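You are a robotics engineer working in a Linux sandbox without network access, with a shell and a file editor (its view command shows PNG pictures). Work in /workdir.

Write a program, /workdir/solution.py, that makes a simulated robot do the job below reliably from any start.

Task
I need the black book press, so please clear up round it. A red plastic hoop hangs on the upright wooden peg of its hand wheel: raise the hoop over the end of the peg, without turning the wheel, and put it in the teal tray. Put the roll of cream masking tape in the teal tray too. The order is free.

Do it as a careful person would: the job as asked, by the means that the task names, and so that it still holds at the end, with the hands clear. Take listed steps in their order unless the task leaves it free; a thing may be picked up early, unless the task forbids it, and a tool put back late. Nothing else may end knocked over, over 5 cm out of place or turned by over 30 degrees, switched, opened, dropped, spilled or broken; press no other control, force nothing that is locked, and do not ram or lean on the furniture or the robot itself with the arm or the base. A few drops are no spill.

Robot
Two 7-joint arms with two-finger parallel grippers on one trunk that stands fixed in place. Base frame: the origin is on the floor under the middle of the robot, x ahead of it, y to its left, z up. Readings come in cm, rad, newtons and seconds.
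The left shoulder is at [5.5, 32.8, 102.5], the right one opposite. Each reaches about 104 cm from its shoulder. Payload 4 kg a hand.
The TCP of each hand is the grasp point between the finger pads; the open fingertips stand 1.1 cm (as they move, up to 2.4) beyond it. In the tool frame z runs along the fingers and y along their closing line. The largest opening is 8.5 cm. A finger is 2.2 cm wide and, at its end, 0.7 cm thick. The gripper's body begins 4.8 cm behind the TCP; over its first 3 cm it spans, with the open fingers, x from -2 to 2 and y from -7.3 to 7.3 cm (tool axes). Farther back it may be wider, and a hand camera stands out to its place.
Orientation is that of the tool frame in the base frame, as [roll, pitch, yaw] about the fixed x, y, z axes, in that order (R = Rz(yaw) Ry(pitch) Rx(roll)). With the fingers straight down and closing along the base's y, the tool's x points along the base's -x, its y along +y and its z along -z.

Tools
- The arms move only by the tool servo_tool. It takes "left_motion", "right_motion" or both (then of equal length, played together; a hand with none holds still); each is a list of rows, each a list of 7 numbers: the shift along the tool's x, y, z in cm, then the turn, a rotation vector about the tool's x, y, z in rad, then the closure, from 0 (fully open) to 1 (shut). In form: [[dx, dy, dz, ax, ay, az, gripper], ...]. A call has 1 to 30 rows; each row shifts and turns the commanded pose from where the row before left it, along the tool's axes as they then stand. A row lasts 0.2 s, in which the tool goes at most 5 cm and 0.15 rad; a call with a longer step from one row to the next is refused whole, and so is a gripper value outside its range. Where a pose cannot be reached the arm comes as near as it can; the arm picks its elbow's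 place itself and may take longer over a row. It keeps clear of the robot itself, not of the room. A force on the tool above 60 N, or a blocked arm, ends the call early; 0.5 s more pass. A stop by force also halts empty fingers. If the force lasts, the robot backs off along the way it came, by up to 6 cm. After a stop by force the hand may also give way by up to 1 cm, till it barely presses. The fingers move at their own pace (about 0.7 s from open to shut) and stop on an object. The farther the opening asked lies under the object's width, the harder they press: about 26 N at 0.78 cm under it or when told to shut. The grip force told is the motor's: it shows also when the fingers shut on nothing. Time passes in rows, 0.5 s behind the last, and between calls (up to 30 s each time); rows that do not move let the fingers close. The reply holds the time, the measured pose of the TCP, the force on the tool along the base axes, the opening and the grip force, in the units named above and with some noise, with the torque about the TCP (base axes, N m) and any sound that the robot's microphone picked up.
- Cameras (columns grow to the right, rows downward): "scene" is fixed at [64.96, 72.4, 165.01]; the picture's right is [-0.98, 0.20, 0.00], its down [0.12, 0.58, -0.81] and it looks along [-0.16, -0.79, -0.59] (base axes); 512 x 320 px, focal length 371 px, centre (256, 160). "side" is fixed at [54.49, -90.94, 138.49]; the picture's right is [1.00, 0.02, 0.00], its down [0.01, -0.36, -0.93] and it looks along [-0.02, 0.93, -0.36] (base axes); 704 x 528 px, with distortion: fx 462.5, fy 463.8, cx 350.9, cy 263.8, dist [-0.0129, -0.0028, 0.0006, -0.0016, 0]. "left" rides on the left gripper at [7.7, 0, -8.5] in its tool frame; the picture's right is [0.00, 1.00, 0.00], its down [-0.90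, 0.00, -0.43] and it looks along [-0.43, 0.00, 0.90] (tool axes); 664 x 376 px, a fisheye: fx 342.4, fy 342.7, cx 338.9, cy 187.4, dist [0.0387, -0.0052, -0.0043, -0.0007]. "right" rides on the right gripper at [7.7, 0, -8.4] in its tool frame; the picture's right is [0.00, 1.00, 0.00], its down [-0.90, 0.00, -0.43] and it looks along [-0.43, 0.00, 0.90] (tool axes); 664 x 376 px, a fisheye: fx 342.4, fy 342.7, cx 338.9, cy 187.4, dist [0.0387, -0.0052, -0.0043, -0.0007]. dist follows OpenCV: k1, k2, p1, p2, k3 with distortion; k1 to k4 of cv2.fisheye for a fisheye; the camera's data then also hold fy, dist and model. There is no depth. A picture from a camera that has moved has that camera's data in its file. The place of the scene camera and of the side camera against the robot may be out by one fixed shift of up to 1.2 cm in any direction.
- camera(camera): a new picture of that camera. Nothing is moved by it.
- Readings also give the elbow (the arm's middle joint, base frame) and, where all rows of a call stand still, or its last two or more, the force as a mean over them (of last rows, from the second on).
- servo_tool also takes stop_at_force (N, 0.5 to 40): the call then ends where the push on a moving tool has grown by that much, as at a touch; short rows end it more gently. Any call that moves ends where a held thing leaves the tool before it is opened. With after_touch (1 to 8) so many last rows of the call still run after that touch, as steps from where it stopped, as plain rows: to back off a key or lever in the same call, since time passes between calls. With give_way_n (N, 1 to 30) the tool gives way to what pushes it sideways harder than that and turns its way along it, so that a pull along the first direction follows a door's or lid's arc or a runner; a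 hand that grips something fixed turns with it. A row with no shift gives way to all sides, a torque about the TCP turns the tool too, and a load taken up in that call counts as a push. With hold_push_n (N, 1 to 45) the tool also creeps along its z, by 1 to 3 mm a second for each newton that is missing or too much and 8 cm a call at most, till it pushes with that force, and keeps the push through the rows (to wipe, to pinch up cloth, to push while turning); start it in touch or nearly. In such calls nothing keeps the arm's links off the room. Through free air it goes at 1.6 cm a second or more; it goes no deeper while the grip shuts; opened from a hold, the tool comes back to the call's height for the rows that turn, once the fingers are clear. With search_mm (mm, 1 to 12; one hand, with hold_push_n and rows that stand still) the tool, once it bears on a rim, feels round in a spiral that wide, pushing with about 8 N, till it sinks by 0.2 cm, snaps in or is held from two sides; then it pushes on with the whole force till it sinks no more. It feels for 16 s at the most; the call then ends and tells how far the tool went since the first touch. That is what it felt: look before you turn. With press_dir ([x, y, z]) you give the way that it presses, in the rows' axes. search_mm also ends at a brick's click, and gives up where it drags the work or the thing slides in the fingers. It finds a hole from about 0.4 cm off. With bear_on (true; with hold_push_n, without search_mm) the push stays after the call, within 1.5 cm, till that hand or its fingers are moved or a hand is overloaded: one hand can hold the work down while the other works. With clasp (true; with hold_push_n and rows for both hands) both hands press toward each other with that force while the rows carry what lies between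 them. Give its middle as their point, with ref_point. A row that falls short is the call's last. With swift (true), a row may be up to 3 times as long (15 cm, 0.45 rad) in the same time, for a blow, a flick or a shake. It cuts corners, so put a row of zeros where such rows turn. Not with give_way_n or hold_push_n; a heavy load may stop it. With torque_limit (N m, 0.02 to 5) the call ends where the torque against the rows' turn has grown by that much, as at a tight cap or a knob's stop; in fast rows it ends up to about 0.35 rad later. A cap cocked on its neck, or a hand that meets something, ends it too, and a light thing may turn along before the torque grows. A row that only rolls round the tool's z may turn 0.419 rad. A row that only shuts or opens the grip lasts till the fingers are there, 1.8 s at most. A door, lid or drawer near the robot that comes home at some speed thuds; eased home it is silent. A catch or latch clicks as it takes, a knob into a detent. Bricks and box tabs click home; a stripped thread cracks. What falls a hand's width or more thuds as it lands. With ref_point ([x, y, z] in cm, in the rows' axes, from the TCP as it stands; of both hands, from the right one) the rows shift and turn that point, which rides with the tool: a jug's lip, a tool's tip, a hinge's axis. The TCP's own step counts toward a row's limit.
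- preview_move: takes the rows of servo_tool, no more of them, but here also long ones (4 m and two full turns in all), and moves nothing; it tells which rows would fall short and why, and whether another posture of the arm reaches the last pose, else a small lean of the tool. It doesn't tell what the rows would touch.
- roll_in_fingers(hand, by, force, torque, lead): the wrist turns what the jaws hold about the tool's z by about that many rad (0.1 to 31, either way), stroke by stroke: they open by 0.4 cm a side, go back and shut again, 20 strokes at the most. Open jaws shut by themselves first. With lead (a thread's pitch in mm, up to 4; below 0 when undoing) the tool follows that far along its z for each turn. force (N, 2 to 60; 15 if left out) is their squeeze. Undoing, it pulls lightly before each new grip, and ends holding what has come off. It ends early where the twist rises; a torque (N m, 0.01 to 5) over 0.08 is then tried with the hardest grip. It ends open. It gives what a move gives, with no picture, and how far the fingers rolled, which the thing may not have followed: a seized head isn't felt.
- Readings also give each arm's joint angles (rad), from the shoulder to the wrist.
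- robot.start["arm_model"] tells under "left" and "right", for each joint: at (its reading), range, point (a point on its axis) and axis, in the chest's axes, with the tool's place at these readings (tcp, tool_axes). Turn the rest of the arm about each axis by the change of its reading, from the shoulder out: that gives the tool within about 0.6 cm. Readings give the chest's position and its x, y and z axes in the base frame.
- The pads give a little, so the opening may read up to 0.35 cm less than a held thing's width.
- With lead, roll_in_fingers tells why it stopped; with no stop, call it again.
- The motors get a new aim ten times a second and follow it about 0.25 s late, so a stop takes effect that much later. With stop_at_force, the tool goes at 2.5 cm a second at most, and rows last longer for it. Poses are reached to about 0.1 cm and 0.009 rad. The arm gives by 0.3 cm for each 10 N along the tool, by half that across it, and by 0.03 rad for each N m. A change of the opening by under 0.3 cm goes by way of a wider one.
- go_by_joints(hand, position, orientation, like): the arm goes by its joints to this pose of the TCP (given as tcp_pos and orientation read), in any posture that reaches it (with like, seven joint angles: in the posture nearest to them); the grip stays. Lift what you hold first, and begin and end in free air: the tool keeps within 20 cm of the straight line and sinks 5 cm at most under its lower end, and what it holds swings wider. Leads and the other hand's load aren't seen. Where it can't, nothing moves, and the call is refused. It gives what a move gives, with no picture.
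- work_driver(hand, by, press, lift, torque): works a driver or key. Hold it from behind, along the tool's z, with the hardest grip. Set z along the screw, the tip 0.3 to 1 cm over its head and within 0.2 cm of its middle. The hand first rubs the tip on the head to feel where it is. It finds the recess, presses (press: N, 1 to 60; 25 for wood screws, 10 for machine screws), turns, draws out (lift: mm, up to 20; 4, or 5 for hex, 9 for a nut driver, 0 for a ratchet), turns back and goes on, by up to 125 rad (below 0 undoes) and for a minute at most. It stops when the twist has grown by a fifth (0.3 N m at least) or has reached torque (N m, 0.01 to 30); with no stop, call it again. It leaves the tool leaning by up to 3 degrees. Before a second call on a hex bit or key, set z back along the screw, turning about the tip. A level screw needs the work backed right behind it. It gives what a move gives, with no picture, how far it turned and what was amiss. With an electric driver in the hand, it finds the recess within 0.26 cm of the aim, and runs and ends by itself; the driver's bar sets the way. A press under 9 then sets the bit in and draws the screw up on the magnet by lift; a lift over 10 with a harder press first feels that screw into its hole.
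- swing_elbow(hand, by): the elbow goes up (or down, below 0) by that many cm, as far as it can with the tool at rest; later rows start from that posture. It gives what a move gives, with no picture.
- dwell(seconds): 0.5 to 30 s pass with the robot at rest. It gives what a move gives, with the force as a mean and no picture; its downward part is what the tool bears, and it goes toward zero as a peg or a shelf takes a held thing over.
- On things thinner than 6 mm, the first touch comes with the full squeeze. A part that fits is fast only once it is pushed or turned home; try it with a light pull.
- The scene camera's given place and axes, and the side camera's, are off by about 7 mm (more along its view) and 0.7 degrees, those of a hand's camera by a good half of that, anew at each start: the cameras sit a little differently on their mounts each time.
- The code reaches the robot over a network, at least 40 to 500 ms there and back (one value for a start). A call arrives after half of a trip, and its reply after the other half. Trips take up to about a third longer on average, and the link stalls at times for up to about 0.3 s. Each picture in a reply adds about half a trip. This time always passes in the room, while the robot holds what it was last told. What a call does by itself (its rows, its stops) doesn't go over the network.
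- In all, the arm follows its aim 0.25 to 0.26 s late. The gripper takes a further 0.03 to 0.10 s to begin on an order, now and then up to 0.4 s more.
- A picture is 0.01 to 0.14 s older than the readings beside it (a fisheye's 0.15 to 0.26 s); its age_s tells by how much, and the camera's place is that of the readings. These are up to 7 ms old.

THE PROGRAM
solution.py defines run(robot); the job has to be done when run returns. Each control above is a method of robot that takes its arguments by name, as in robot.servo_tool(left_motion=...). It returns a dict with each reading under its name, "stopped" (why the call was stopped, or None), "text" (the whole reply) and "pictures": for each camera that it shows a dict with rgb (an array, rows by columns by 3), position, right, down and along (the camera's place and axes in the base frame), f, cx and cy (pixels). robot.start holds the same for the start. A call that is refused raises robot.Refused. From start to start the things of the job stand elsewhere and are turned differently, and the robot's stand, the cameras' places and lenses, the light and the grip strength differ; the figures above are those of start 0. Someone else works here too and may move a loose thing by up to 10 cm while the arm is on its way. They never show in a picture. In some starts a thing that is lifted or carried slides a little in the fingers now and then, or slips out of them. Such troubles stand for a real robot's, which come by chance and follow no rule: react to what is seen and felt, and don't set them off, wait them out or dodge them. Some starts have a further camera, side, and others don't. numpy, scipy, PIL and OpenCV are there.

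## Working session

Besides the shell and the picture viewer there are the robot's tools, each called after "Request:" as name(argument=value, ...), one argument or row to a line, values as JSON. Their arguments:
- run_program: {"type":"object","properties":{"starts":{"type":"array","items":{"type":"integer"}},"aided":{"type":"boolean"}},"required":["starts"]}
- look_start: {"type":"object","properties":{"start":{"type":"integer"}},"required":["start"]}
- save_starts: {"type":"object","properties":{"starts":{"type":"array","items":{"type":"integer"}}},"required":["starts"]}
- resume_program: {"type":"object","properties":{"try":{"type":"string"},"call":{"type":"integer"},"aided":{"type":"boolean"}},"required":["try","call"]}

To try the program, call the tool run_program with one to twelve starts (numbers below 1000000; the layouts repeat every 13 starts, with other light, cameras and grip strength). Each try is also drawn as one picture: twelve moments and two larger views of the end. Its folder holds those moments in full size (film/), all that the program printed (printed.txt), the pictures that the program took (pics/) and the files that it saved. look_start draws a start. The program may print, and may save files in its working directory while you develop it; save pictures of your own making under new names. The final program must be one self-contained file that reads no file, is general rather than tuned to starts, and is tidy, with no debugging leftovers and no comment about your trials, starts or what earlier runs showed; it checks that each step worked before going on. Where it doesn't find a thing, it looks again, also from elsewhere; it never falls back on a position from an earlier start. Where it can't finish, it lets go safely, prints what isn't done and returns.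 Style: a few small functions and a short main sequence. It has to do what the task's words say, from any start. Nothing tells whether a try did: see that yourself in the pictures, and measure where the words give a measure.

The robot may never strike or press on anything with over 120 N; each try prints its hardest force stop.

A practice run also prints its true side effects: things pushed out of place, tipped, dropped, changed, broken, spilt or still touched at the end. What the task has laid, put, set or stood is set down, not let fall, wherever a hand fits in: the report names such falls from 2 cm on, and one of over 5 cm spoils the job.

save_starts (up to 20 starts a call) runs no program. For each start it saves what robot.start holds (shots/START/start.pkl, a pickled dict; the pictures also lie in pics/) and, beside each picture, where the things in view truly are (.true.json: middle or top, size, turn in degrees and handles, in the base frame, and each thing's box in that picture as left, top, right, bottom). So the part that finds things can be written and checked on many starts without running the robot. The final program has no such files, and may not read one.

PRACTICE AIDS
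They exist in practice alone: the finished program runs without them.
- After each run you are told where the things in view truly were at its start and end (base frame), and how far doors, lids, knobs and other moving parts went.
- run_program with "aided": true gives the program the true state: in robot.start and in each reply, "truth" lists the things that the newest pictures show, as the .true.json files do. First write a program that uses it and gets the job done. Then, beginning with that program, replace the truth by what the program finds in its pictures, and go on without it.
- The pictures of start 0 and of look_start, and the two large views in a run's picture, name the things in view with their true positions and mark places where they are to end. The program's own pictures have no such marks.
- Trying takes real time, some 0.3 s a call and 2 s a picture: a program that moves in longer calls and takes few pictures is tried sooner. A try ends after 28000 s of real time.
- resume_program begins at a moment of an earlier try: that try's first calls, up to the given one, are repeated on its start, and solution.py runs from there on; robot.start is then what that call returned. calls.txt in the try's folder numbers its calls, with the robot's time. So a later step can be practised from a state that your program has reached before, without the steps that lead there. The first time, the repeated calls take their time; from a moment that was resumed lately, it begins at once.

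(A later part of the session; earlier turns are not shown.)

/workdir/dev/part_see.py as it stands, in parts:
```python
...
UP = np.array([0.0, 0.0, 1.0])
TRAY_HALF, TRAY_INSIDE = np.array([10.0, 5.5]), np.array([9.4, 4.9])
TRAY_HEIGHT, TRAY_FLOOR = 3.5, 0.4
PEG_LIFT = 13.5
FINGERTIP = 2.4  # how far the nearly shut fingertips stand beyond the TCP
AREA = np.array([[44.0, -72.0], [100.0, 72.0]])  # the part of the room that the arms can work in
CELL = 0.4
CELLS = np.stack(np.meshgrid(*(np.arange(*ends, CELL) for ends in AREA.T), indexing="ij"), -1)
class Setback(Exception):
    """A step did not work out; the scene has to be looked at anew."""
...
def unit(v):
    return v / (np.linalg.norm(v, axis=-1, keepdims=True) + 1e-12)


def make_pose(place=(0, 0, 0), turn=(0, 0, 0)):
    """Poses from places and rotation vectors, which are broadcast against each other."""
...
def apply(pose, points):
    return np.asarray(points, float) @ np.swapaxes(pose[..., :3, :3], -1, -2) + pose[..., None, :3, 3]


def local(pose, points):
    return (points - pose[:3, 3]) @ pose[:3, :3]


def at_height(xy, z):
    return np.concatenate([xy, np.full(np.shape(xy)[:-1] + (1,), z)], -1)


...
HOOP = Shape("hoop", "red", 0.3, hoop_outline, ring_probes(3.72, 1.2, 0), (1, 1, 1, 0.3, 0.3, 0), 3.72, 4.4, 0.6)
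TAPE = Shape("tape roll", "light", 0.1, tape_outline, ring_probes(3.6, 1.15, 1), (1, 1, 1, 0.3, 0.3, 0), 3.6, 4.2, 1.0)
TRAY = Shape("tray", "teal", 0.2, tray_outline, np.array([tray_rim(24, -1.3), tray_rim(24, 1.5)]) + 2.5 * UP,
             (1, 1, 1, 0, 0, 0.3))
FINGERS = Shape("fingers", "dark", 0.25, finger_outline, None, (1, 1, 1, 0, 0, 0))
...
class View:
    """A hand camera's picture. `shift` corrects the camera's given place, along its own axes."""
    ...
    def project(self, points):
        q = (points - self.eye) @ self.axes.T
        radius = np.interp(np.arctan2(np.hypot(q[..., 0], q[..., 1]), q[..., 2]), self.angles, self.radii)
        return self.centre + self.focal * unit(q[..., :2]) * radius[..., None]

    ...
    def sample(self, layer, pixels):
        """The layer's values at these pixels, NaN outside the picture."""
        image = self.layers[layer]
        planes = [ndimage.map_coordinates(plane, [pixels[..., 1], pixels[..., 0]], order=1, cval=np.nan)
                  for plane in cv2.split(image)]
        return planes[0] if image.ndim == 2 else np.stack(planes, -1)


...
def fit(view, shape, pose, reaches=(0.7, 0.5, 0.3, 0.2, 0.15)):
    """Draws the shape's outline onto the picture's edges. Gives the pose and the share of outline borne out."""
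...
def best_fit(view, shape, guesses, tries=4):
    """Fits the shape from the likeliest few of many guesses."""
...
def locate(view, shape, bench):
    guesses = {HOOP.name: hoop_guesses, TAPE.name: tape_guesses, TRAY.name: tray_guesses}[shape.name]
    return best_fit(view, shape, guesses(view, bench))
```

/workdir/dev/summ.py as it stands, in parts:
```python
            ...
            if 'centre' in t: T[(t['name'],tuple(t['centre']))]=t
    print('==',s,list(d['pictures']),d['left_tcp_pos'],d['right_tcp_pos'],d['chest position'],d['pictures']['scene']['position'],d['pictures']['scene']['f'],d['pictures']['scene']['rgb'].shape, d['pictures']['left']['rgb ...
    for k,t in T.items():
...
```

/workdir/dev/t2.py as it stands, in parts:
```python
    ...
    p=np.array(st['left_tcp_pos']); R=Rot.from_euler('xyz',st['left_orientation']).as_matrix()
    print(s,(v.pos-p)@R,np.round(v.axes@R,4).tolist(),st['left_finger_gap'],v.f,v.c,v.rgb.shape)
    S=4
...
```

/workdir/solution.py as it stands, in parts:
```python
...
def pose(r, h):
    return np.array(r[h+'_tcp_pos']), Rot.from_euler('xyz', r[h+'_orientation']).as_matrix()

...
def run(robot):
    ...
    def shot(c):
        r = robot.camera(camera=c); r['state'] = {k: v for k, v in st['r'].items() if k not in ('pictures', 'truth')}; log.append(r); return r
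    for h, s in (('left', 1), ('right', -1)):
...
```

View /workdir/dev/m1.png

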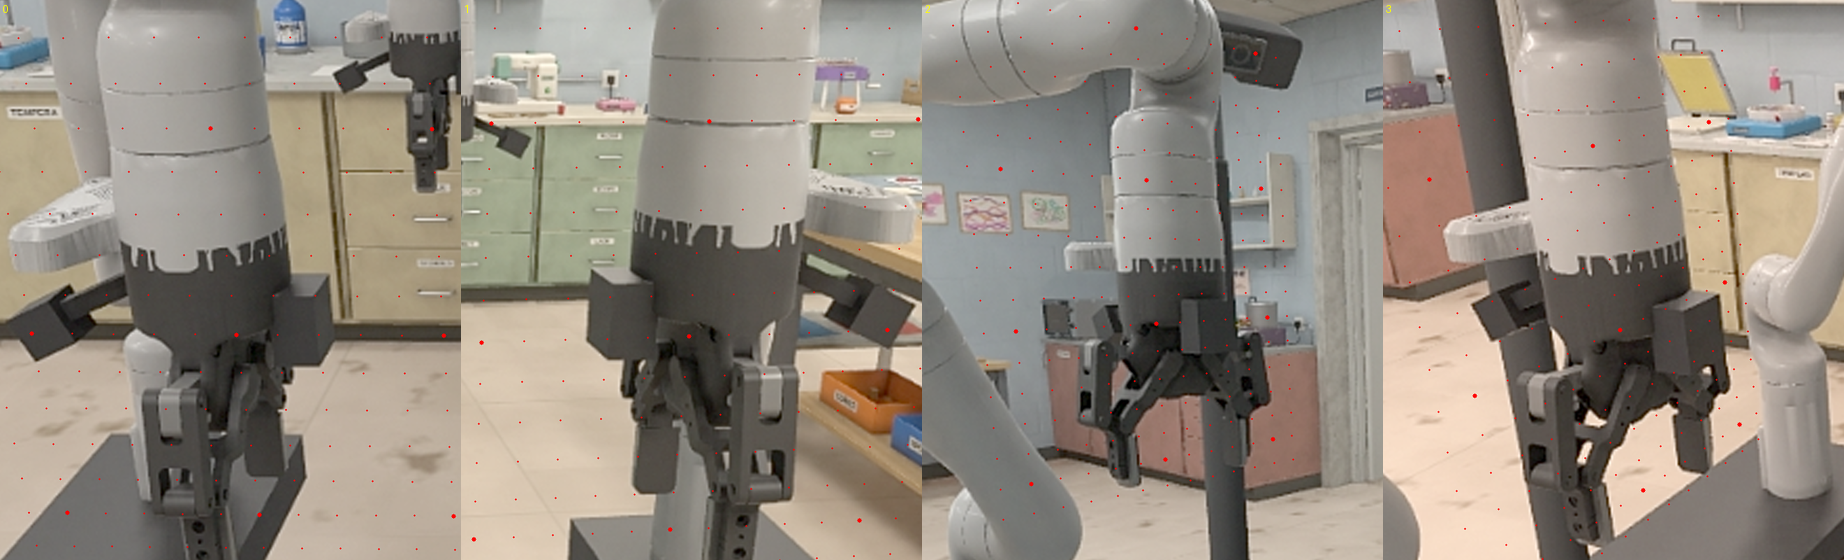

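```bash
cd /workdir && cat > dev/part_map.py <<'E'


Bench = namedtuple("Bench", "height front to_clutter to_machine")


def signed_distance(mask):
    return CELL * (ndimage.distance_transform_edt(~mask) - ndimage.distance_transform_edt(mask))


def look_up(grid, points):
    return ndimage.map_coordinates(grid, np.moveaxis((points[..., :2] - AREA[0]) / CELL, -1, 0), order=1, mode="nearest")


def map_bench(views, height, rings):
    """The bench's front edge, and how far each cell is from clutter (the rings apart) and from the machines."""
    bare, vivid = np.zeros((2,) + CELLS.shape[:2], bool)
    floor_votes = np.zeros(len(CELLS))
    for view in views:
        top = np.nan_to_num(view.sample("rgb", view.project(at_height(CELLS, height)))) + 0.01
        light = top.mean(-1)
        tint = top / light[..., None]
        smooth = ndimage.gaussian_gradient_magnitude(np.log(light), 0.8) < 0.035
        patches, _ = ndimage.label(ndimage.binary_opening(smooth & (light > 0.6) & (np.ptp(tint, axis=-1) < 0.45), iterations=2))
        plain = (patches > 0) & (np.bincount(patches.ravel())[patches] * CELL ** 2 > 300)
        bare |= plain
        vivid |= (np.ptp(tint, axis=-1) > 0.65) & (light > 0.25)
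        warmth, rear = tint[..., 0] - tint[..., 1], plain & (CELLS[..., 0] > 58)
        if rear.any():
            floor_votes += np.sum(plain * np.sign(warmth - np.median(warmth[rear]) - 0.025), 1)
    for ring in rings:
        bare |= np.linalg.norm(CELLS - ring[:2, 3], axis=-1) < 5.5
    bulky = ndimage.binary_opening(~bare & ~ndimage.binary_dilation(vivid, iterations=3), np.ones((33, 13)))
    machines = np.logical_or.accumulate(bulky, 0) & ~bare
    front = CELLS[np.argmax(np.cumsum(floor_votes)), 0, 0]
    return Bench(height, front, signed_distance(~bare), signed_distance(machines))
E
cat > dev/part_act.py <<'E'


# Moving

def opening(gap):
    return 1 - gap / 8.5


class Hand:
    def __init__(self, robot, side):
        self.robot, self.side, self.sign = robot, side, 1 if side == "left" else -1
        model = robot.start["arm_model"][side]
        chain = np.array([*model["point"][1::2], model["tcp"]])
        self.shoulder = chain[0] + robot.start["chest position"]
        self.upper_arm, self.forearm, self.palm = np.linalg.norm(np.diff(chain, axis=0), axis=1)
        self.camera_shift = np.zeros(3)
        self.read(robot.start)
        self.closure = 1.0 if robot.start[side + "_grasp_force"] > 5 else max(0.0, opening(self.gap))

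    def read(self, reply):
        turn = Rotation.from_euler("xyz", reply[self.side + "_orientation"]).as_rotvec()
        self.pose = make_pose(reply[self.side + "_tcp_pos"], turn)
        self.gap = reply[self.side + "_finger_gap"]

    def look(self):
        return View(self.robot.camera(camera=self.side)["pictures"][self.side], self.camera_shift)

    def posture(self, place, pointing):
        """With the elbow up: the reach to spare, the wrist's bend, and the tool's x with the last joint centred."""
        to_wrist = place - self.palm * pointing - self.shoulder
        span = np.linalg.norm(to_wrist, axis=-1, keepdims=True)
        along = to_wrist / span
        cosine = np.minimum((self.forearm ** 2 + span ** 2 - self.upper_arm ** 2) / (2 * self.forearm * span), 1)
        forearm = cosine * along - np.sqrt(1 - cosine ** 2) * unit(UP - along * along[..., 2:])
        bend = np.sum(forearm * pointing, -1, keepdims=True)
        return self.upper_arm + self.forearm - span[..., 0], np.arccos(bend[..., 0]), unit(forearm - bend * pointing)

    def spin(self, poses):
        centred = self.posture(poses[..., :3, 3], poses[..., :3, 2])[2]
        return np.arctan2(-np.sum(centred * poses[..., :3, 1], -1), np.sum(centred * poses[..., :3, 0], -1))

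    def path(self, goal, via=(), pace=2.5):
        """Eased poses along straight lines to the goal; the last joint does not pass its end."""
        corners = np.array([self.pose[:3, 3], *via, goal[:3, 3]])
        run = np.r_[0, np.cumsum(np.linalg.norm(np.diff(corners, axis=0), axis=1) + 1e-6)]
        ends = np.array([self.pose, goal])
        spins = self.spin(ends)
        turn = np.linalg.norm(ends[1, :3, 2] - ends[0, :3, 2]) + abs(spins[1] - spins[0])
        share = np.linspace(0, 1, 3 + int(max(run[-1] / pace, turn / 0.08)))[:, None]
        share = share ** 2 * (3 - 2 * share)
        place = np.array([np.interp(share[:, 0] * run[-1], run, axis) for axis in corners.T]).T
        z = unit(ends[0, :3, 2] * (1 - share) + ends[1, :3, 2] * share)
        x = self.posture(place, z)[2]
        poses = make_pose(place)
        poses[:, :3, :3] = np.stack([x, np.cross(z, x), z], -1)
        return poses @ make_pose(turn=(spins[0] * (1 - share) + spins[1] * share) * UP)

    def play(self, poses, **options):
        """Follows the poses. Gives the reason if the robot stopped early."""
        steps = np.linalg.inv(poses[:-1]) @ poses[1:]
        rows = np.c_[steps[:, :3, 3], Rotation.from_matrix(steps[:, :3, :3]).as_rotvec(), [self.closure] * len(steps)]
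        for first in range(0, len(rows), 30):
            reply = self.robot.servo_tool(**{self.side + "_motion": rows[first:first + 30].tolist()}, **options)
            self.read(reply)
            if reply["stopped"]:
                return reply["stopped"]
        return None

    def move(self, goal, via=()):
        stopped = self.play(self.path(goal, via))
        if stopped or np.linalg.norm(self.pose[:3, 3] - goal[:3, 3]) > 2:
            raise Setback(f"the {self.side} hand did not get where it was to go ({stopped})")

    def creep(self, goal, force=6):
        """Goes slowly and stops at a touch. Gives how far it stayed short."""
        self.play(self.path(goal, pace=0.6), stop_at_force=force)
        return np.linalg.norm(self.pose[:3, 3] - goal[:3, 3])

    def set_fingers(self, closure):
        self.closure = closure
        self.play(np.array([self.pose] * 4))

    def lookout(self, y, tilt, x=53):
        """A pose high over the bench's edge, with the fingers tilted forward and the camera above them."""
        return make_pose([x, self.sign * y, 120], [0, -tilt, 0]) @ make_pose(turn=[np.pi, 0, 0])

    def rest_pose(self):
        return self.lookout(42, 0.45, x=45)

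    def get_ready(self):
        """Takes a posture with all joints far from their ends, and sets the camera's place by the fingers in view."""
        rest = self.rest_pose()
        self.read(self.robot.go_by_joints(hand=self.side, position=rest[:3, 3].tolist(), like=[0, 0, 0, 1.6, 0, 1.1, 0],
                                          orientation=Rotation.from_matrix(rest[:3, :3]).as_euler("xyz").tolist()))
        self.set_fingers(0.0)
        view = self.look()
        seen, support = fit(view, FINGERS, self.pose, (1.0, 0.5, 0.25, 0.12, 0.08))
        if support > 0.5:
            self.camera_shift = view.axes @ (self.pose[:3, 3] - seen[:3, 3])


# Choosing grips and routes

HULL = np.array([[x, side * y, z] for side in (-1, 1) for x, y, z in
                 [(2, 4, -3), (-2, 4, -3), (2, 6.4, -8), (-2, 6.4, -8), (8.6, 1.5, -8), (10.3, 1.5, -11), (9.5, 4.5, -14.5),
                  (-5.7, 1.5, -8.5), (0, 4.7, -16), (4.7, 0, -24), (-4.7, 0, -24), (0, 5, -24)]])
FINGER_BACKS = np.array([[x, y, FINGERTIP - rise] for x in (-1.1, 0, 1.1) for y, rise in ((0.7, 0), (1.2, 2.7))])
PICK_GAP, RELEASE_GAP = 2.6, 1.9
HOPELESS = 100.0


def lack(value, wanted):
    return np.maximum(wanted - value, 0) ** 2


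def crowding(poses, bench):
    points = apply(poses, HULL)
    height = points[..., 2] - bench.height
    return np.sum(lack(look_up(bench.to_machine, points), 1.0) * (height < 30) + 3 * lack(height, 4.8), -1)


def awkwardness(hand, poses, bench):
    """How badly these poses of the tool suit the arm and the machines around: 0 is at ease."""
    spare, bend, _ = hand.posture(poses[..., :3, 3], poses[..., :3, 2])
    spin = abs(hand.spin(poses))
    return (0.3 * lack(spare, 4) + 300 * lack(spare, 1.5) + 3000 * lack(1.9 - bend, 0) + 20 * lack(bend, 0.4)
            + 0.1 * spin ** 2 + 1000 * lack(2.5 - spin, 0) + crowding(poses, bench))


def finger_squeeze(poses, gap, scene, ring):
    """How short of room the two fingers are at these poses."""
    half = FINGER_BACKS + [0, gap / 2, 0]
    points = apply(poses, np.r_[half, half * [1, -1, 1]])
    to_wall = np.min(TRAY_INSIDE - abs(local(scene.tray, points)[..., :2]), -1)
    room = np.where(to_wall > -0.6, to_wall, np.maximum(look_up(scene.bench.to_clutter, points), -0.4))
    for other, pose in scene.others(ring):
        beside = np.linalg.norm(points[..., :2] - pose[:2, 3], axis=-1) - other.outer
        room = np.minimum(room, np.maximum(beside, points[..., 2] - pose[2, 3] - other.half_height))
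    return 20 * np.sum(lack(room, 0.4) * (points[..., 2] < scene.bench.height + 4.5), -1)


def grips(ring, hanging):
    """Poses of the tool, in the ring's frame, that pinch its wall at +x; and how much each is disliked."""
    found, dislike = [], []
    for tilt in np.radians([0, -10, 10, -20, 20]):
        for lean in np.radians([0, 15] if ring is HOOP else [0]):
            for flip in (-0.5, 0.5):
                bite = 1.2 if hanging else ring.half_height - 0.35 - 0.9 * abs(tilt)
                at_wall = make_pose([ring.radius, 0, 0], [tilt, 0, 0]) @ make_pose(turn=[0, np.pi + lean, 0])
                found.append(at_wall @ make_pose((bite - FINGERTIP) * UP, flip * np.pi * UP))
                dislike.append(12 * tilt ** 2 + 12 * lean ** 2)
    return np.array(found), np.array(dislike)


TURNS = make_pose(turn=np.outer(np.linspace(0, 2 * np.pi, 60, endpoint=False), UP))


def tray_places(ring, scene):
    """Poses for the ring on the tray's floor: at either end, or in the room that the other ring leaves."""
    outermost = TRAY_INSIDE[0] - ring.outer
    places = [0.35 - outermost, outermost - 0.35]
    for other, pose in scene.others(ring):
        if scene.in_tray(other):
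            along = local(scene.tray, pose[:3, 3])[0]
            innermost = min(other.outer + ring.outer - abs(along), outermost - 0.6)
            places = [-np.sign(along) * max((outermost + innermost) / 2, outermost - 0.7)]
    return scene.tray @ make_pose([[along, 0, TRAY_FLOOR + ring.half_height] for along in places])


def relay_places(ring, scene, hands):
    """Poses for the ring on a bare spot of the bench that both hands reach."""
    bench = scene.bench
    cost = np.max([np.linalg.norm(CELLS - hand.shoulder[:2], axis=-1) for hand in hands], 0)
    cost += 5 * (lack(bench.to_clutter, 7) + lack(bench.to_machine, 8) + lack(CELLS[..., 0] - bench.front, 8))
    return make_pose([at_height(CELLS[np.unravel_index(cost.argmin(), cost.shape)], bench.height + ring.half_height)])


def set_down_options(hand, ring, grip, places, scene):
    """Poses of the tool that lay the ring held by `grip` on one of the places, and their costs."""
    poses = (places[:, None] @ TURNS @ grip).reshape(-1, 4, 4)
    lowest_tip = apply(poses, FINGER_BACKS * [1, 0, 1])[..., 2].min(-1)
    poses[:, 2, 3] += np.maximum(places[0, 2, 3] - ring.half_height + 0.15 - lowest_tip, 0)
    cost = awkwardness(hand, poses, scene.bench) + awkwardness(hand, raised(poses, 7), scene.bench) / 2
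    for _, other in scene.others(ring):
        towards_other = np.linalg.norm(places[:, :2, 3] - other[:2, 3], axis=-1)
        cost += np.repeat(0.5 * (towards_other.max() - towards_other), len(TURNS))
    return poses, cost + finger_squeeze(poses, RELEASE_GAP, scene, ring)


def raised(pose, height):
    return make_pose(height * UP) @ pose


def backed(pose, distance):
    return pose @ make_pose(-distance * UP)


Plan = namedtuple("Plan", "cost hand grip pose")


def plan_pick(ring, scene, hands, places):
    """The best hand and grip for taking the ring and laying it on one of the places."""
    plans = []
    hanging = scene.hangs(ring)
    for hand in hands:
        for grip, dislike in zip(*grips(ring, hanging)):
            poses = scene.rings[ring.name] @ TURNS @ grip
            cost = awkwardness(hand, poses, scene.bench) + awkwardness(hand, backed(poses, 8), scene.bench) / 2
            cost += finger_squeeze(poses, PICK_GAP, scene, ring)
            if hanging:
                cost += 2000 * (poses[:, 2, 3] - poses[:, 2, 3].min())
            total = dislike + cost.min() + set_down_options(hand, ring, grip, places, scene)[1].min()
            plans.append(Plan(total, hand, grip, poses[cost.argmin()]))
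    return min(plans, key=lambda plan: plan.cost)


def travel(hand, goal, bench):
    """Goes straight to the goal, or by a lane in front of the machines where they are in the way."""
    start, end = hand.pose[:3, 3], goal[:3, 3]
    routes = [()] + [([min(start[0], lane), *start[1:]], [min(end[0], lane), *end[1:]]) for lane in range(70, 44, -3)]
    costs = [crowding(hand.path(goal, via), bench).max() + 0.1 * rank for rank, via in enumerate(routes)]
    hand.move(goal, routes[np.argmin(costs)])


# The job

class Scene:
    """What the hands' cameras find from above the bench's edge."""
    LOOKOUTS = [(22, 0.87), (22, 0.44), (42, 0.87), (2, 0.7), (30, 1.2), (46, 0.5)]

    def __init__(self, hands, wanted):
        views, height, self.tray, self.rings = [], None, None, {}
        for count, (y, tilt) in enumerate(self.LOOKOUTS):
            for hand in hands:
                hand.closure = 0.0
                hand.move(hand.lookout(y if y > 20 or hand is hands[count % 2] else 42, tilt))
                views.append(hand.look())
            if count == 0:
                continue
            self.tray = sighting(views, TRAY, (86, 80, 92))
            if self.tray is not None:
                height = self.tray[2, 3]
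                self.rings = {ring.name: sighting(views, ring, [height]) for ring in (HOOP, TAPE)}
                if self.rings[wanted.name] is not None:
                    break
        else:
            raise Setback("the tray is not to be seen" if self.tray is None else f"the {wanted.name} is not to be seen")
        self.rings = {name: pose for name, pose in self.rings.items() if pose is not None}
        self.bench = map_bench(views, height, [pose for pose in self.rings.values() if pose[2, 3] < height + 5])

    def others(self, ring):
        return [(other, self.rings[other.name]) for other in (HOOP, TAPE) if other is not ring and other.name in self.rings]

    def hangs(self, ring):
        pose = self.rings[ring.name]
        return pose[2, 3] > self.bench.height + 18 and pose[2, 2] < 0.94

    def in_tray(self, ring):
        place = local(self.tray, self.rings[ring.name][:3, 3])
        return np.all(abs(place[:2]) < TRAY_INSIDE - 3.2) and place[2] < TRAY_HEIGHT


def sighting(views, shape, heights):
    """The pose from the picture that shows the shape best, or None."""
    for height in heights:
        found = [(pose, support, view) for view in views for pose, support in [locate(view, shape, height)] if support > 0.6]
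        if found:
            return max(found, key=lambda f: f[1] - np.linalg.norm(f[0][:3, 3] - f[2].eye) / 100)[0]
    return None


def levelled(pose, bench):
    """A ring that lies all but flat on the bench lies flat."""
    if pose[2, 2] > 0.985 and pose[2, 3] < bench.height + 5:
        return make_pose(pose[:3, 3])
    return pose


def facing(pose, point):
    """The ring's pose, turned about its own axis so that its x points at the point."""
    x, y, _ = local(pose, point)
    return pose @ make_pose(turn=np.arctan2(y, x) * UP)


def fingertips(pose):
    return apply(pose, [(FINGERTIP - 1) * UP])[0]


def held_grip(hand, view, ring, grip):
    """The grip as it is now: the ring may have slid or swung between the pads."""
    if not 0.5 < hand.gap < 2.2:
        raise Setback(f"the {ring.name} is not in the fingers")
    random = np.random.default_rng(0)
    pinch = make_pose([ring.radius, 0, 0])
    slides = make_pose(random.normal(0, [0.15, 0.5, 0.5], (3000, 3)), random.normal(0, [0.2, 0.25, 0.15], (3000, 3)))
    pose, support = best_fit(view, ring, hand.pose @ np.linalg.inv(grip) @ pinch @ slides @ np.linalg.inv(pinch))
    if support < 0.35:
        return grip
    return np.linalg.inv(facing(pose, fingertips(hand.pose))) @ hand.pose


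def pick(plan, ring, scene):
    hand, planned = plan.hand, plan.pose @ np.linalg.inv(plan.grip)
    hand.closure = opening(PICK_GAP)
    travel(hand, backed(plan.pose, 8), scene.bench)
    seen, support = locate(hand.look(), ring, scene.bench.height)
    if support < 0.5 or np.linalg.norm(seen[:3, 3] - planned[:3, 3]) > 2.5:
        raise Setback(f"the {ring.name} is no longer where it was")
    seen = levelled(seen, scene.bench)
    goal = facing(seen, seen[:3, 3] + planned[:3, 0]) @ plan.grip
    hand.move(backed(goal, 4))
    if hand.creep(goal) > 0.5:
        raise Setback(f"the fingers met something on their way to the {ring.name}")
    hand.set_fingers(1.0)
    if not 0.5 < hand.gap < 2.2:
        raise Setback(f"the fingers did not get hold of the {ring.name}")
    if seen[2, 3] > scene.bench.height + 18:
        lift_off_wheel(hand, seen, scene)
    else:
        hand.move(raised(hand.pose, 7))


def lift_off_wheel(hand, ring_pose, scene):
    """Eases the ring away from the peg that it leans on, raises it over the peg's end and draws it back."""
    uphill = -ring_pose[:3, 2] * [1, 1, 0]
    for shift in (0.85 * uphill + 0.8 * UP, (PEG_LIFT - 0.8) * UP):
        if hand.creep(make_pose(shift) @ hand.pose) > 1:
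            raise Setback("the hoop caught on something on its way up")
    hand.move(make_pose([scene.bench.front + 6 - hand.pose[0, 3], 0, 0]) @ hand.pose)


def put(plan, ring, scene, find_places):
    hand, grip, view = plan.hand, plan.grip, plan.hand.look()
    for height in (7, 7, 4):
        grip = held_grip(hand, view, ring, grip)
        poses, cost = set_down_options(hand, ring, grip, find_places(), scene)
        goal = poses[np.argmin(cost + 0.5 * abs(hand.spin(poses) - hand.spin(hand.pose)))]
        travel(hand, raised(goal, height), scene.bench)
        view = hand.look()
        tray, support = locate(view, TRAY, scene.bench.height)
        if support > 0.4:
            scene.tray = tray
    grip = held_grip(hand, view, ring, grip)
    poses, cost = set_down_options(hand, ring, grip, find_places(), scene)
    goal = poses[np.argmin(cost + 5 * abs(hand.spin(poses) - hand.spin(hand.pose)))]
    hand.move(raised(goal, 4))
    hand.creep(goal, 4)
    hand.set_fingers(opening(RELEASE_GAP))
    hand.creep(backed(hand.pose, 4))
    hand.move(raised(hand.pose, 5))
    hand.look()


def stow(ring, hands):
    scene = Scene(hands, ring)
    for pose in scene.rings.values():
        pose[:] = levelled(pose, scene.bench)

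    def into_tray():
        return tray_places(ring, scene)

    def to_relay():
        return relay_places(ring, scene, hands)

    plan, target = plan_pick(ring, scene, hands, into_tray()), into_tray
    if plan.cost > 25:
        relay = plan_pick(ring, scene, hands, to_relay())
        if relay.cost + 20 < plan.cost:
            plan, target = relay, to_relay
    for hand in hands:
        if hand is not plan.hand:
            hand.move(hand.rest_pose())
    pick(plan, ring, scene)
    put(plan, ring, scene, target)
    travel(plan.hand, plan.hand.lookout(22, 0.44), scene.bench)
    return target is into_tray


def run(robot):
    hands = [Hand(robot, "left"), Hand(robot, "right")]
    for hand in hands:
        hand.get_ready()
    for ring in (HOOP, TAPE):
        for _ in range(2):
            if stow(ring, hands):
                break
E
cat > dev/tail.py <<'E'


# ---- development logging only
import pickle as _pickle, traceback as _tb
np.set_printoptions(suppress=True, precision=2, linewidth=200)
_run, _LOG, _ST = run, [], {}

def _say(*a):
    print(f"[{len(_LOG)}]", *a)

class _Spy:
    def __init__(self, robot):
        self._r, self.start, self.Refused = robot, robot.start, robot.Refused
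        _ST.update({k: v for k, v in robot.start.items() if k not in ('pictures', 'text')})
    def __getattr__(self, name):
        def call(**kw):
            r = getattr(self._r, name)(**kw)
            _ST.update({k: v for k, v in r.items() if k not in ('pictures', 'text')})
            _LOG.append(dict(call=name, args=kw, state=dict(_ST), pictures=r.get('pictures', {}), text=r.get('text')))
            if r.get('stopped'): _say('STOPPED', r['stopped'])
            return r
        return call

def _truth(name):
    for t in _ST.get('truth', []):
        if name.split()[0] in t['name'] and 'centre' in t:
            return np.array(t['centre']) - (1.75 * UP if name == 'tray' else 0), t['tilt']

def _show(shape, pose, support):
    if pose is None: return f"{shape.name}: none"
    t = _truth(shape.name)
    return f"{shape.name}: {support:.2f} at {pose[:3,3]} tilt {np.degrees(np.arccos(min(1,pose[2,2]))):.0f}" + (f" err {pose[:3,3]-t[0]} truetilt {t[1]}" if t else "")

def _wrap(name, after):
    f = globals()[name]
    def g(*a, **k):
        r = f(*a, **k); after(r, *a); return r
    globals()[name] = g

import inspect as _inspect
def _caller(): return [f.function for f in _inspect.stack(0)[3:7]]
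_wrap('best_fit', lambda r, view, shape, *a: None if 'sighting' in _caller() else _say(_show(shape, *r)))
_wrap('sighting', lambda r, views, shape, *a: _say('survey', len(views), _show(shape, r, 1)))
_wrap('plan_pick', lambda p, ring, scene, hands, places, *a: _say(f'plan {p.cost:.1f} {p.hand.side} tcp {p.pose[:3,3]} z {p.pose[:3,2]} x {p.pose[:3,0]} places {places[:,:3,3].round(1).tolist()} front {scene.bench.front:.1f}'))
_wrap('held_grip', lambda g, hand, view, ring, old: _say(f'  gap {hand.gap} tips in ring {apply(g, [FINGERTIP*UP])[0]} z {g[:3,2]}'))
_creep = Hand.creep
def _c(self, goal, *a, **k):
    r = _creep(self, goal, *a, **k); _say(f"creep {self.side} to {goal[:3,3]} short {r:.2f} F {_ST[self.side+'_force']} q {np.array(_ST[self.side+'_joint angles'])} spin {self.spin(goal):.2f}"); return r
Hand.creep = _c

def run(robot):
    try:
        _run(_Spy(robot))
    except Exception:
        print(_tb.format_exc())
    finally:
        _pickle.dump(_LOG, open('log.pkl', 'wb'))
E
cat > dev/build.sh <<'E'
#!/bin/sh
cd /workdir
cat dev/part_see.py dev/part_map.py dev/part_act.py > dev/main.py
if [ "$1" = clean ]; then cp dev/main.py solution.py; else cat dev/main.py dev/tail.py > solution.py; fi
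python3 -c "import solution"
E
chmod +x dev/build.sh; dev/build.sh
```

```text
(no output)
```

Request:
run_program(
  starts=[0],
  aided=true,
)

```text
start 0: the program ran to its end; ended at 139 s after 66 calls; force stops 0; side effects: none; picture: runs/005_start0/film.png
truly, at the start (base frame, cm): plastic hoop middle [69.6, -3.0, 111.2], turned 90.0 degrees; finished tray top [59.3, -28.9, 86.4], turned 71.0 degrees; masking tape roll middle [59.7, 15.0, 87.0], turned 70.0 degrees; binding wire middle [53.8, 28.2, 86.5], turned -90.0 degrees; binding wire middle [57.3, 28.2, 86.5], turned -90.0 degrees; finished tray middle [59.3, -28.9, 87.7], turned 71.0 degrees; song page block middle [55.3, 47.2, 86.2], turned -90.0 degrees; leather bookmark middle [53.8, -52.8, 86.1], turned -90.0 degrees; leather bookmark middle [59.3, -52.8, 86.1], turned -90.0 degrees; glued journal middle [57.3, -8.8, 86.7], turned -90.0 degrees; sketch page block middle [55.3, 64.2, 86.2], turned -90.0 degrees
truly, at the end (base frame, cm): plastic hoop middle [57.8, -33.3, 87.0], turned 12.0 degrees; finished tray top [59.3, -28.9, 86.4], turned 71.0 degrees; masking tape roll middle [60.9, -24.7, 87.4], turned 71.0 degrees; book press crank wheel middle [78.5, -3.0, 111.3], turned to 0.0 degrees (shut 0.0, open 1080.0); finished tray middle [59.3, -28.9, 87.7], turned 71.0 degrees; song page block middle [55.3, 47.2, 86.2], turned -90.0 degrees; glued journal middle [57.3, -8.8, 86.7], turned -90.0 degrees; binding wire middle [53.8, 28.2, 86.5], turned -90.0 degrees; binding wire middle [57.3, 28.2, 86.5], turned -90.0 degrees; hot foil stamper lever middle [82.4, -47.0, 116.9], turned to -0.0 degrees (shut 0.0, open 70.0); book press platen middle [79.3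, -3.0, 97.1], slid to 0.0 (shut 0.0, open 5.9); wire closer lever middle [85.1, 45.0, 114.8], turned to -0.0 degrees (shut 0.0, open 60.0); book press rubber pad middle [79.3, -3.0, 95.3], slid to -0.0 (shut 0.0, open 1.2); sketch page block middle [55.3, 64.2, 86.2], turned -90.0 degrees; hot foil stamper ram middle [79.3, -47.0, 95.3], slid to 0.0 (shut 0.0, open 3.4); wire closer ram middle [82.3, 45.0, 95.9], slid to 0.0 (shut 0.0, open 3.2)
truly, parts that move: wire closer lever turns from 0 (shut) to 60 (open) degrees: -0 at the start, -0 to -0 on the way, -0 at the end; wire closer ram slides from 0 (shut) to 32 (open) mm: 0 at the start, 0 to 0 on the way, 0 at the end; hot foil stamper lever turns from 0 (shut) to 70 (open) degrees: -0 at the start, -0 to -0 on the way, -0 at the end; hot foil stamper ram slides from 0 (shut) to 34 (open) mm: 0 at the start, 0 to 0 on the way, 0 at the end; book press crank wheel turns from 0 (shut) to 1080 (open) degrees: 0 at the start, 0 to 0 on the way, 0 at the end; book press platen slides from 0 (shut) to 59 (open) mm: 0 at the start, 0 to 0 on the way, 0 at the end; book press rubber pad slides from 0 (shut) to 12 (open) mm: -0 at the start, -0 to -0 on the way, -0 at the end; card stock cupboard door turns from 0 (shut) to 110 (open) degrees: 0 at the start, 0 to 0 on the way, 0 at the end
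.31] tilt 0 err [-0.04 -0.06 -0.19] truetilt 1
[30]   gap 1.42 tips in ring [ 3.64  0.01 -1.25] z [-0.02  0.01 -1.  ]
[32] STOPPED stopped in row 8 (right hand): the force on the tool changed by as much as was asked; the commanded pose now lies on the row's line, as far along as the tool got
[32] creep right to [ 56.68 -29.83  88.59] short 0.26 F [-0.8, -0.4, 0.2] q [-0.13  0.65 -0.33  1.51  0.26  1.03  0.01] spin -0.19
[34] creep right to [ 56.74 -29.77  92.84] short 0.03 F [0.2, -0.6, -0.8] q [-0.13  0.6  -0.34  1.45  0.23  1.13  0.02] spin -0.19
[45] survey 4 tray: 1.00 at [ 59.18 -29.    85.64] tilt 0 err [-0.12 -0.1  -0.31] truetilt 0
[45] survey 4 hoop: 1.00 at [ 57.68 -33.43  86.33] tilt 28 err [-0.12 -0.13 -0.67] truetilt 0
[45] survey 4 tape roll: 1.00 at [60.1  15.26 86.57] tilt 2 err [ 0.4   0.26 -0.43] truetilt 0
[45] plan 1.6 right tcp [57.15 13.17 88.45] z [-0.09  0.15 -0.98] x [ 0.49 -0.85 -0.17] places [[60.7, -24.7, 87.0]] front 47.2
[48] tape roll: 0.97 at [59.72 15.15 86.73] tilt 1 err [ 0.02  0.15 -0.27] truetilt 0
[50] creep right to [56.76 13.06 88.61] short 0.12 F [0.1, -0.3, 0.3] q [ 0.59  1.06 -0.23  0.66  0.03  1.4  -1.75] spin 1.68
[53] tape roll: 0.42 at [59.43 15.3  94.24] tilt 12 err [-0.07  0.3   0.24] truetilt 0
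[53]   gap 1.56 tips in ring [ 3.53  0.03 -0.97] z [ 0.03  0.03 -1.  ]
[55] tray: 0.49 at [ 59.36 -28.85  85.58] tilt 0 err [ 0.06  0.05 -0.37] truetilt 0
[55] tape roll: 0.65 at [ 60.65 -24.99  93.86] tilt 7 err [ 0.05  0.01 -0.14] truetilt 9
[55]   gap 1.49 tips in ring [ 3.44 -0.07 -0.77] z [-0.03 -0.07 -1.  ]
[57] tray: 0.62 at [ 59.36 -28.82  85.65] tilt 0 err [ 0.06  0.08 -0.3 ] truetilt 0
[57] tape roll: 0.69 at [ 60.87 -24.59  93.78] tilt 3 err [ 0.07  0.01 -0.22] truetilt 4
[57]   gap 1.49 tips in ring [ 3.5  -0.1  -0.54] z [-0.   -0.1  -0.99]
[59] tray: 0.49 at [ 59.31 -28.8   85.6 ] tilt 0 err [ 0.01  0.1  -0.35] truetilt 0
[59] tape roll: 0.60 at [ 60.73 -24.55  91.31] tilt 4 err [-0.07 -0.05  0.01] truetilt 1
[59]   gap 1.49 tips in ring [ 3.32 -0.05 -0.98] z [-0.05 -0.05 -1.  ]
[61] STOPPED stopped in row 8 (right hand): the force on the tool changed by as much as was asked; the commanded pose now lies on the row's line, as far along as the tool got
[61] creep right to [ 58.   -26.57  88.6 ] short 0.60 F [-0.5, -0.2, 0.2] q [-0.07  0.65 -0.25  1.47  0.1   1.01 -1.16] spin 1.02
[63] creep right to [ 58.01 -26.89  93.17] short 0.17 F [0.0, 0.1, 0.9] q [-0.07  0.61 -0.25  1.41  0.09  1.12 -1.15] spin 1.03
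```

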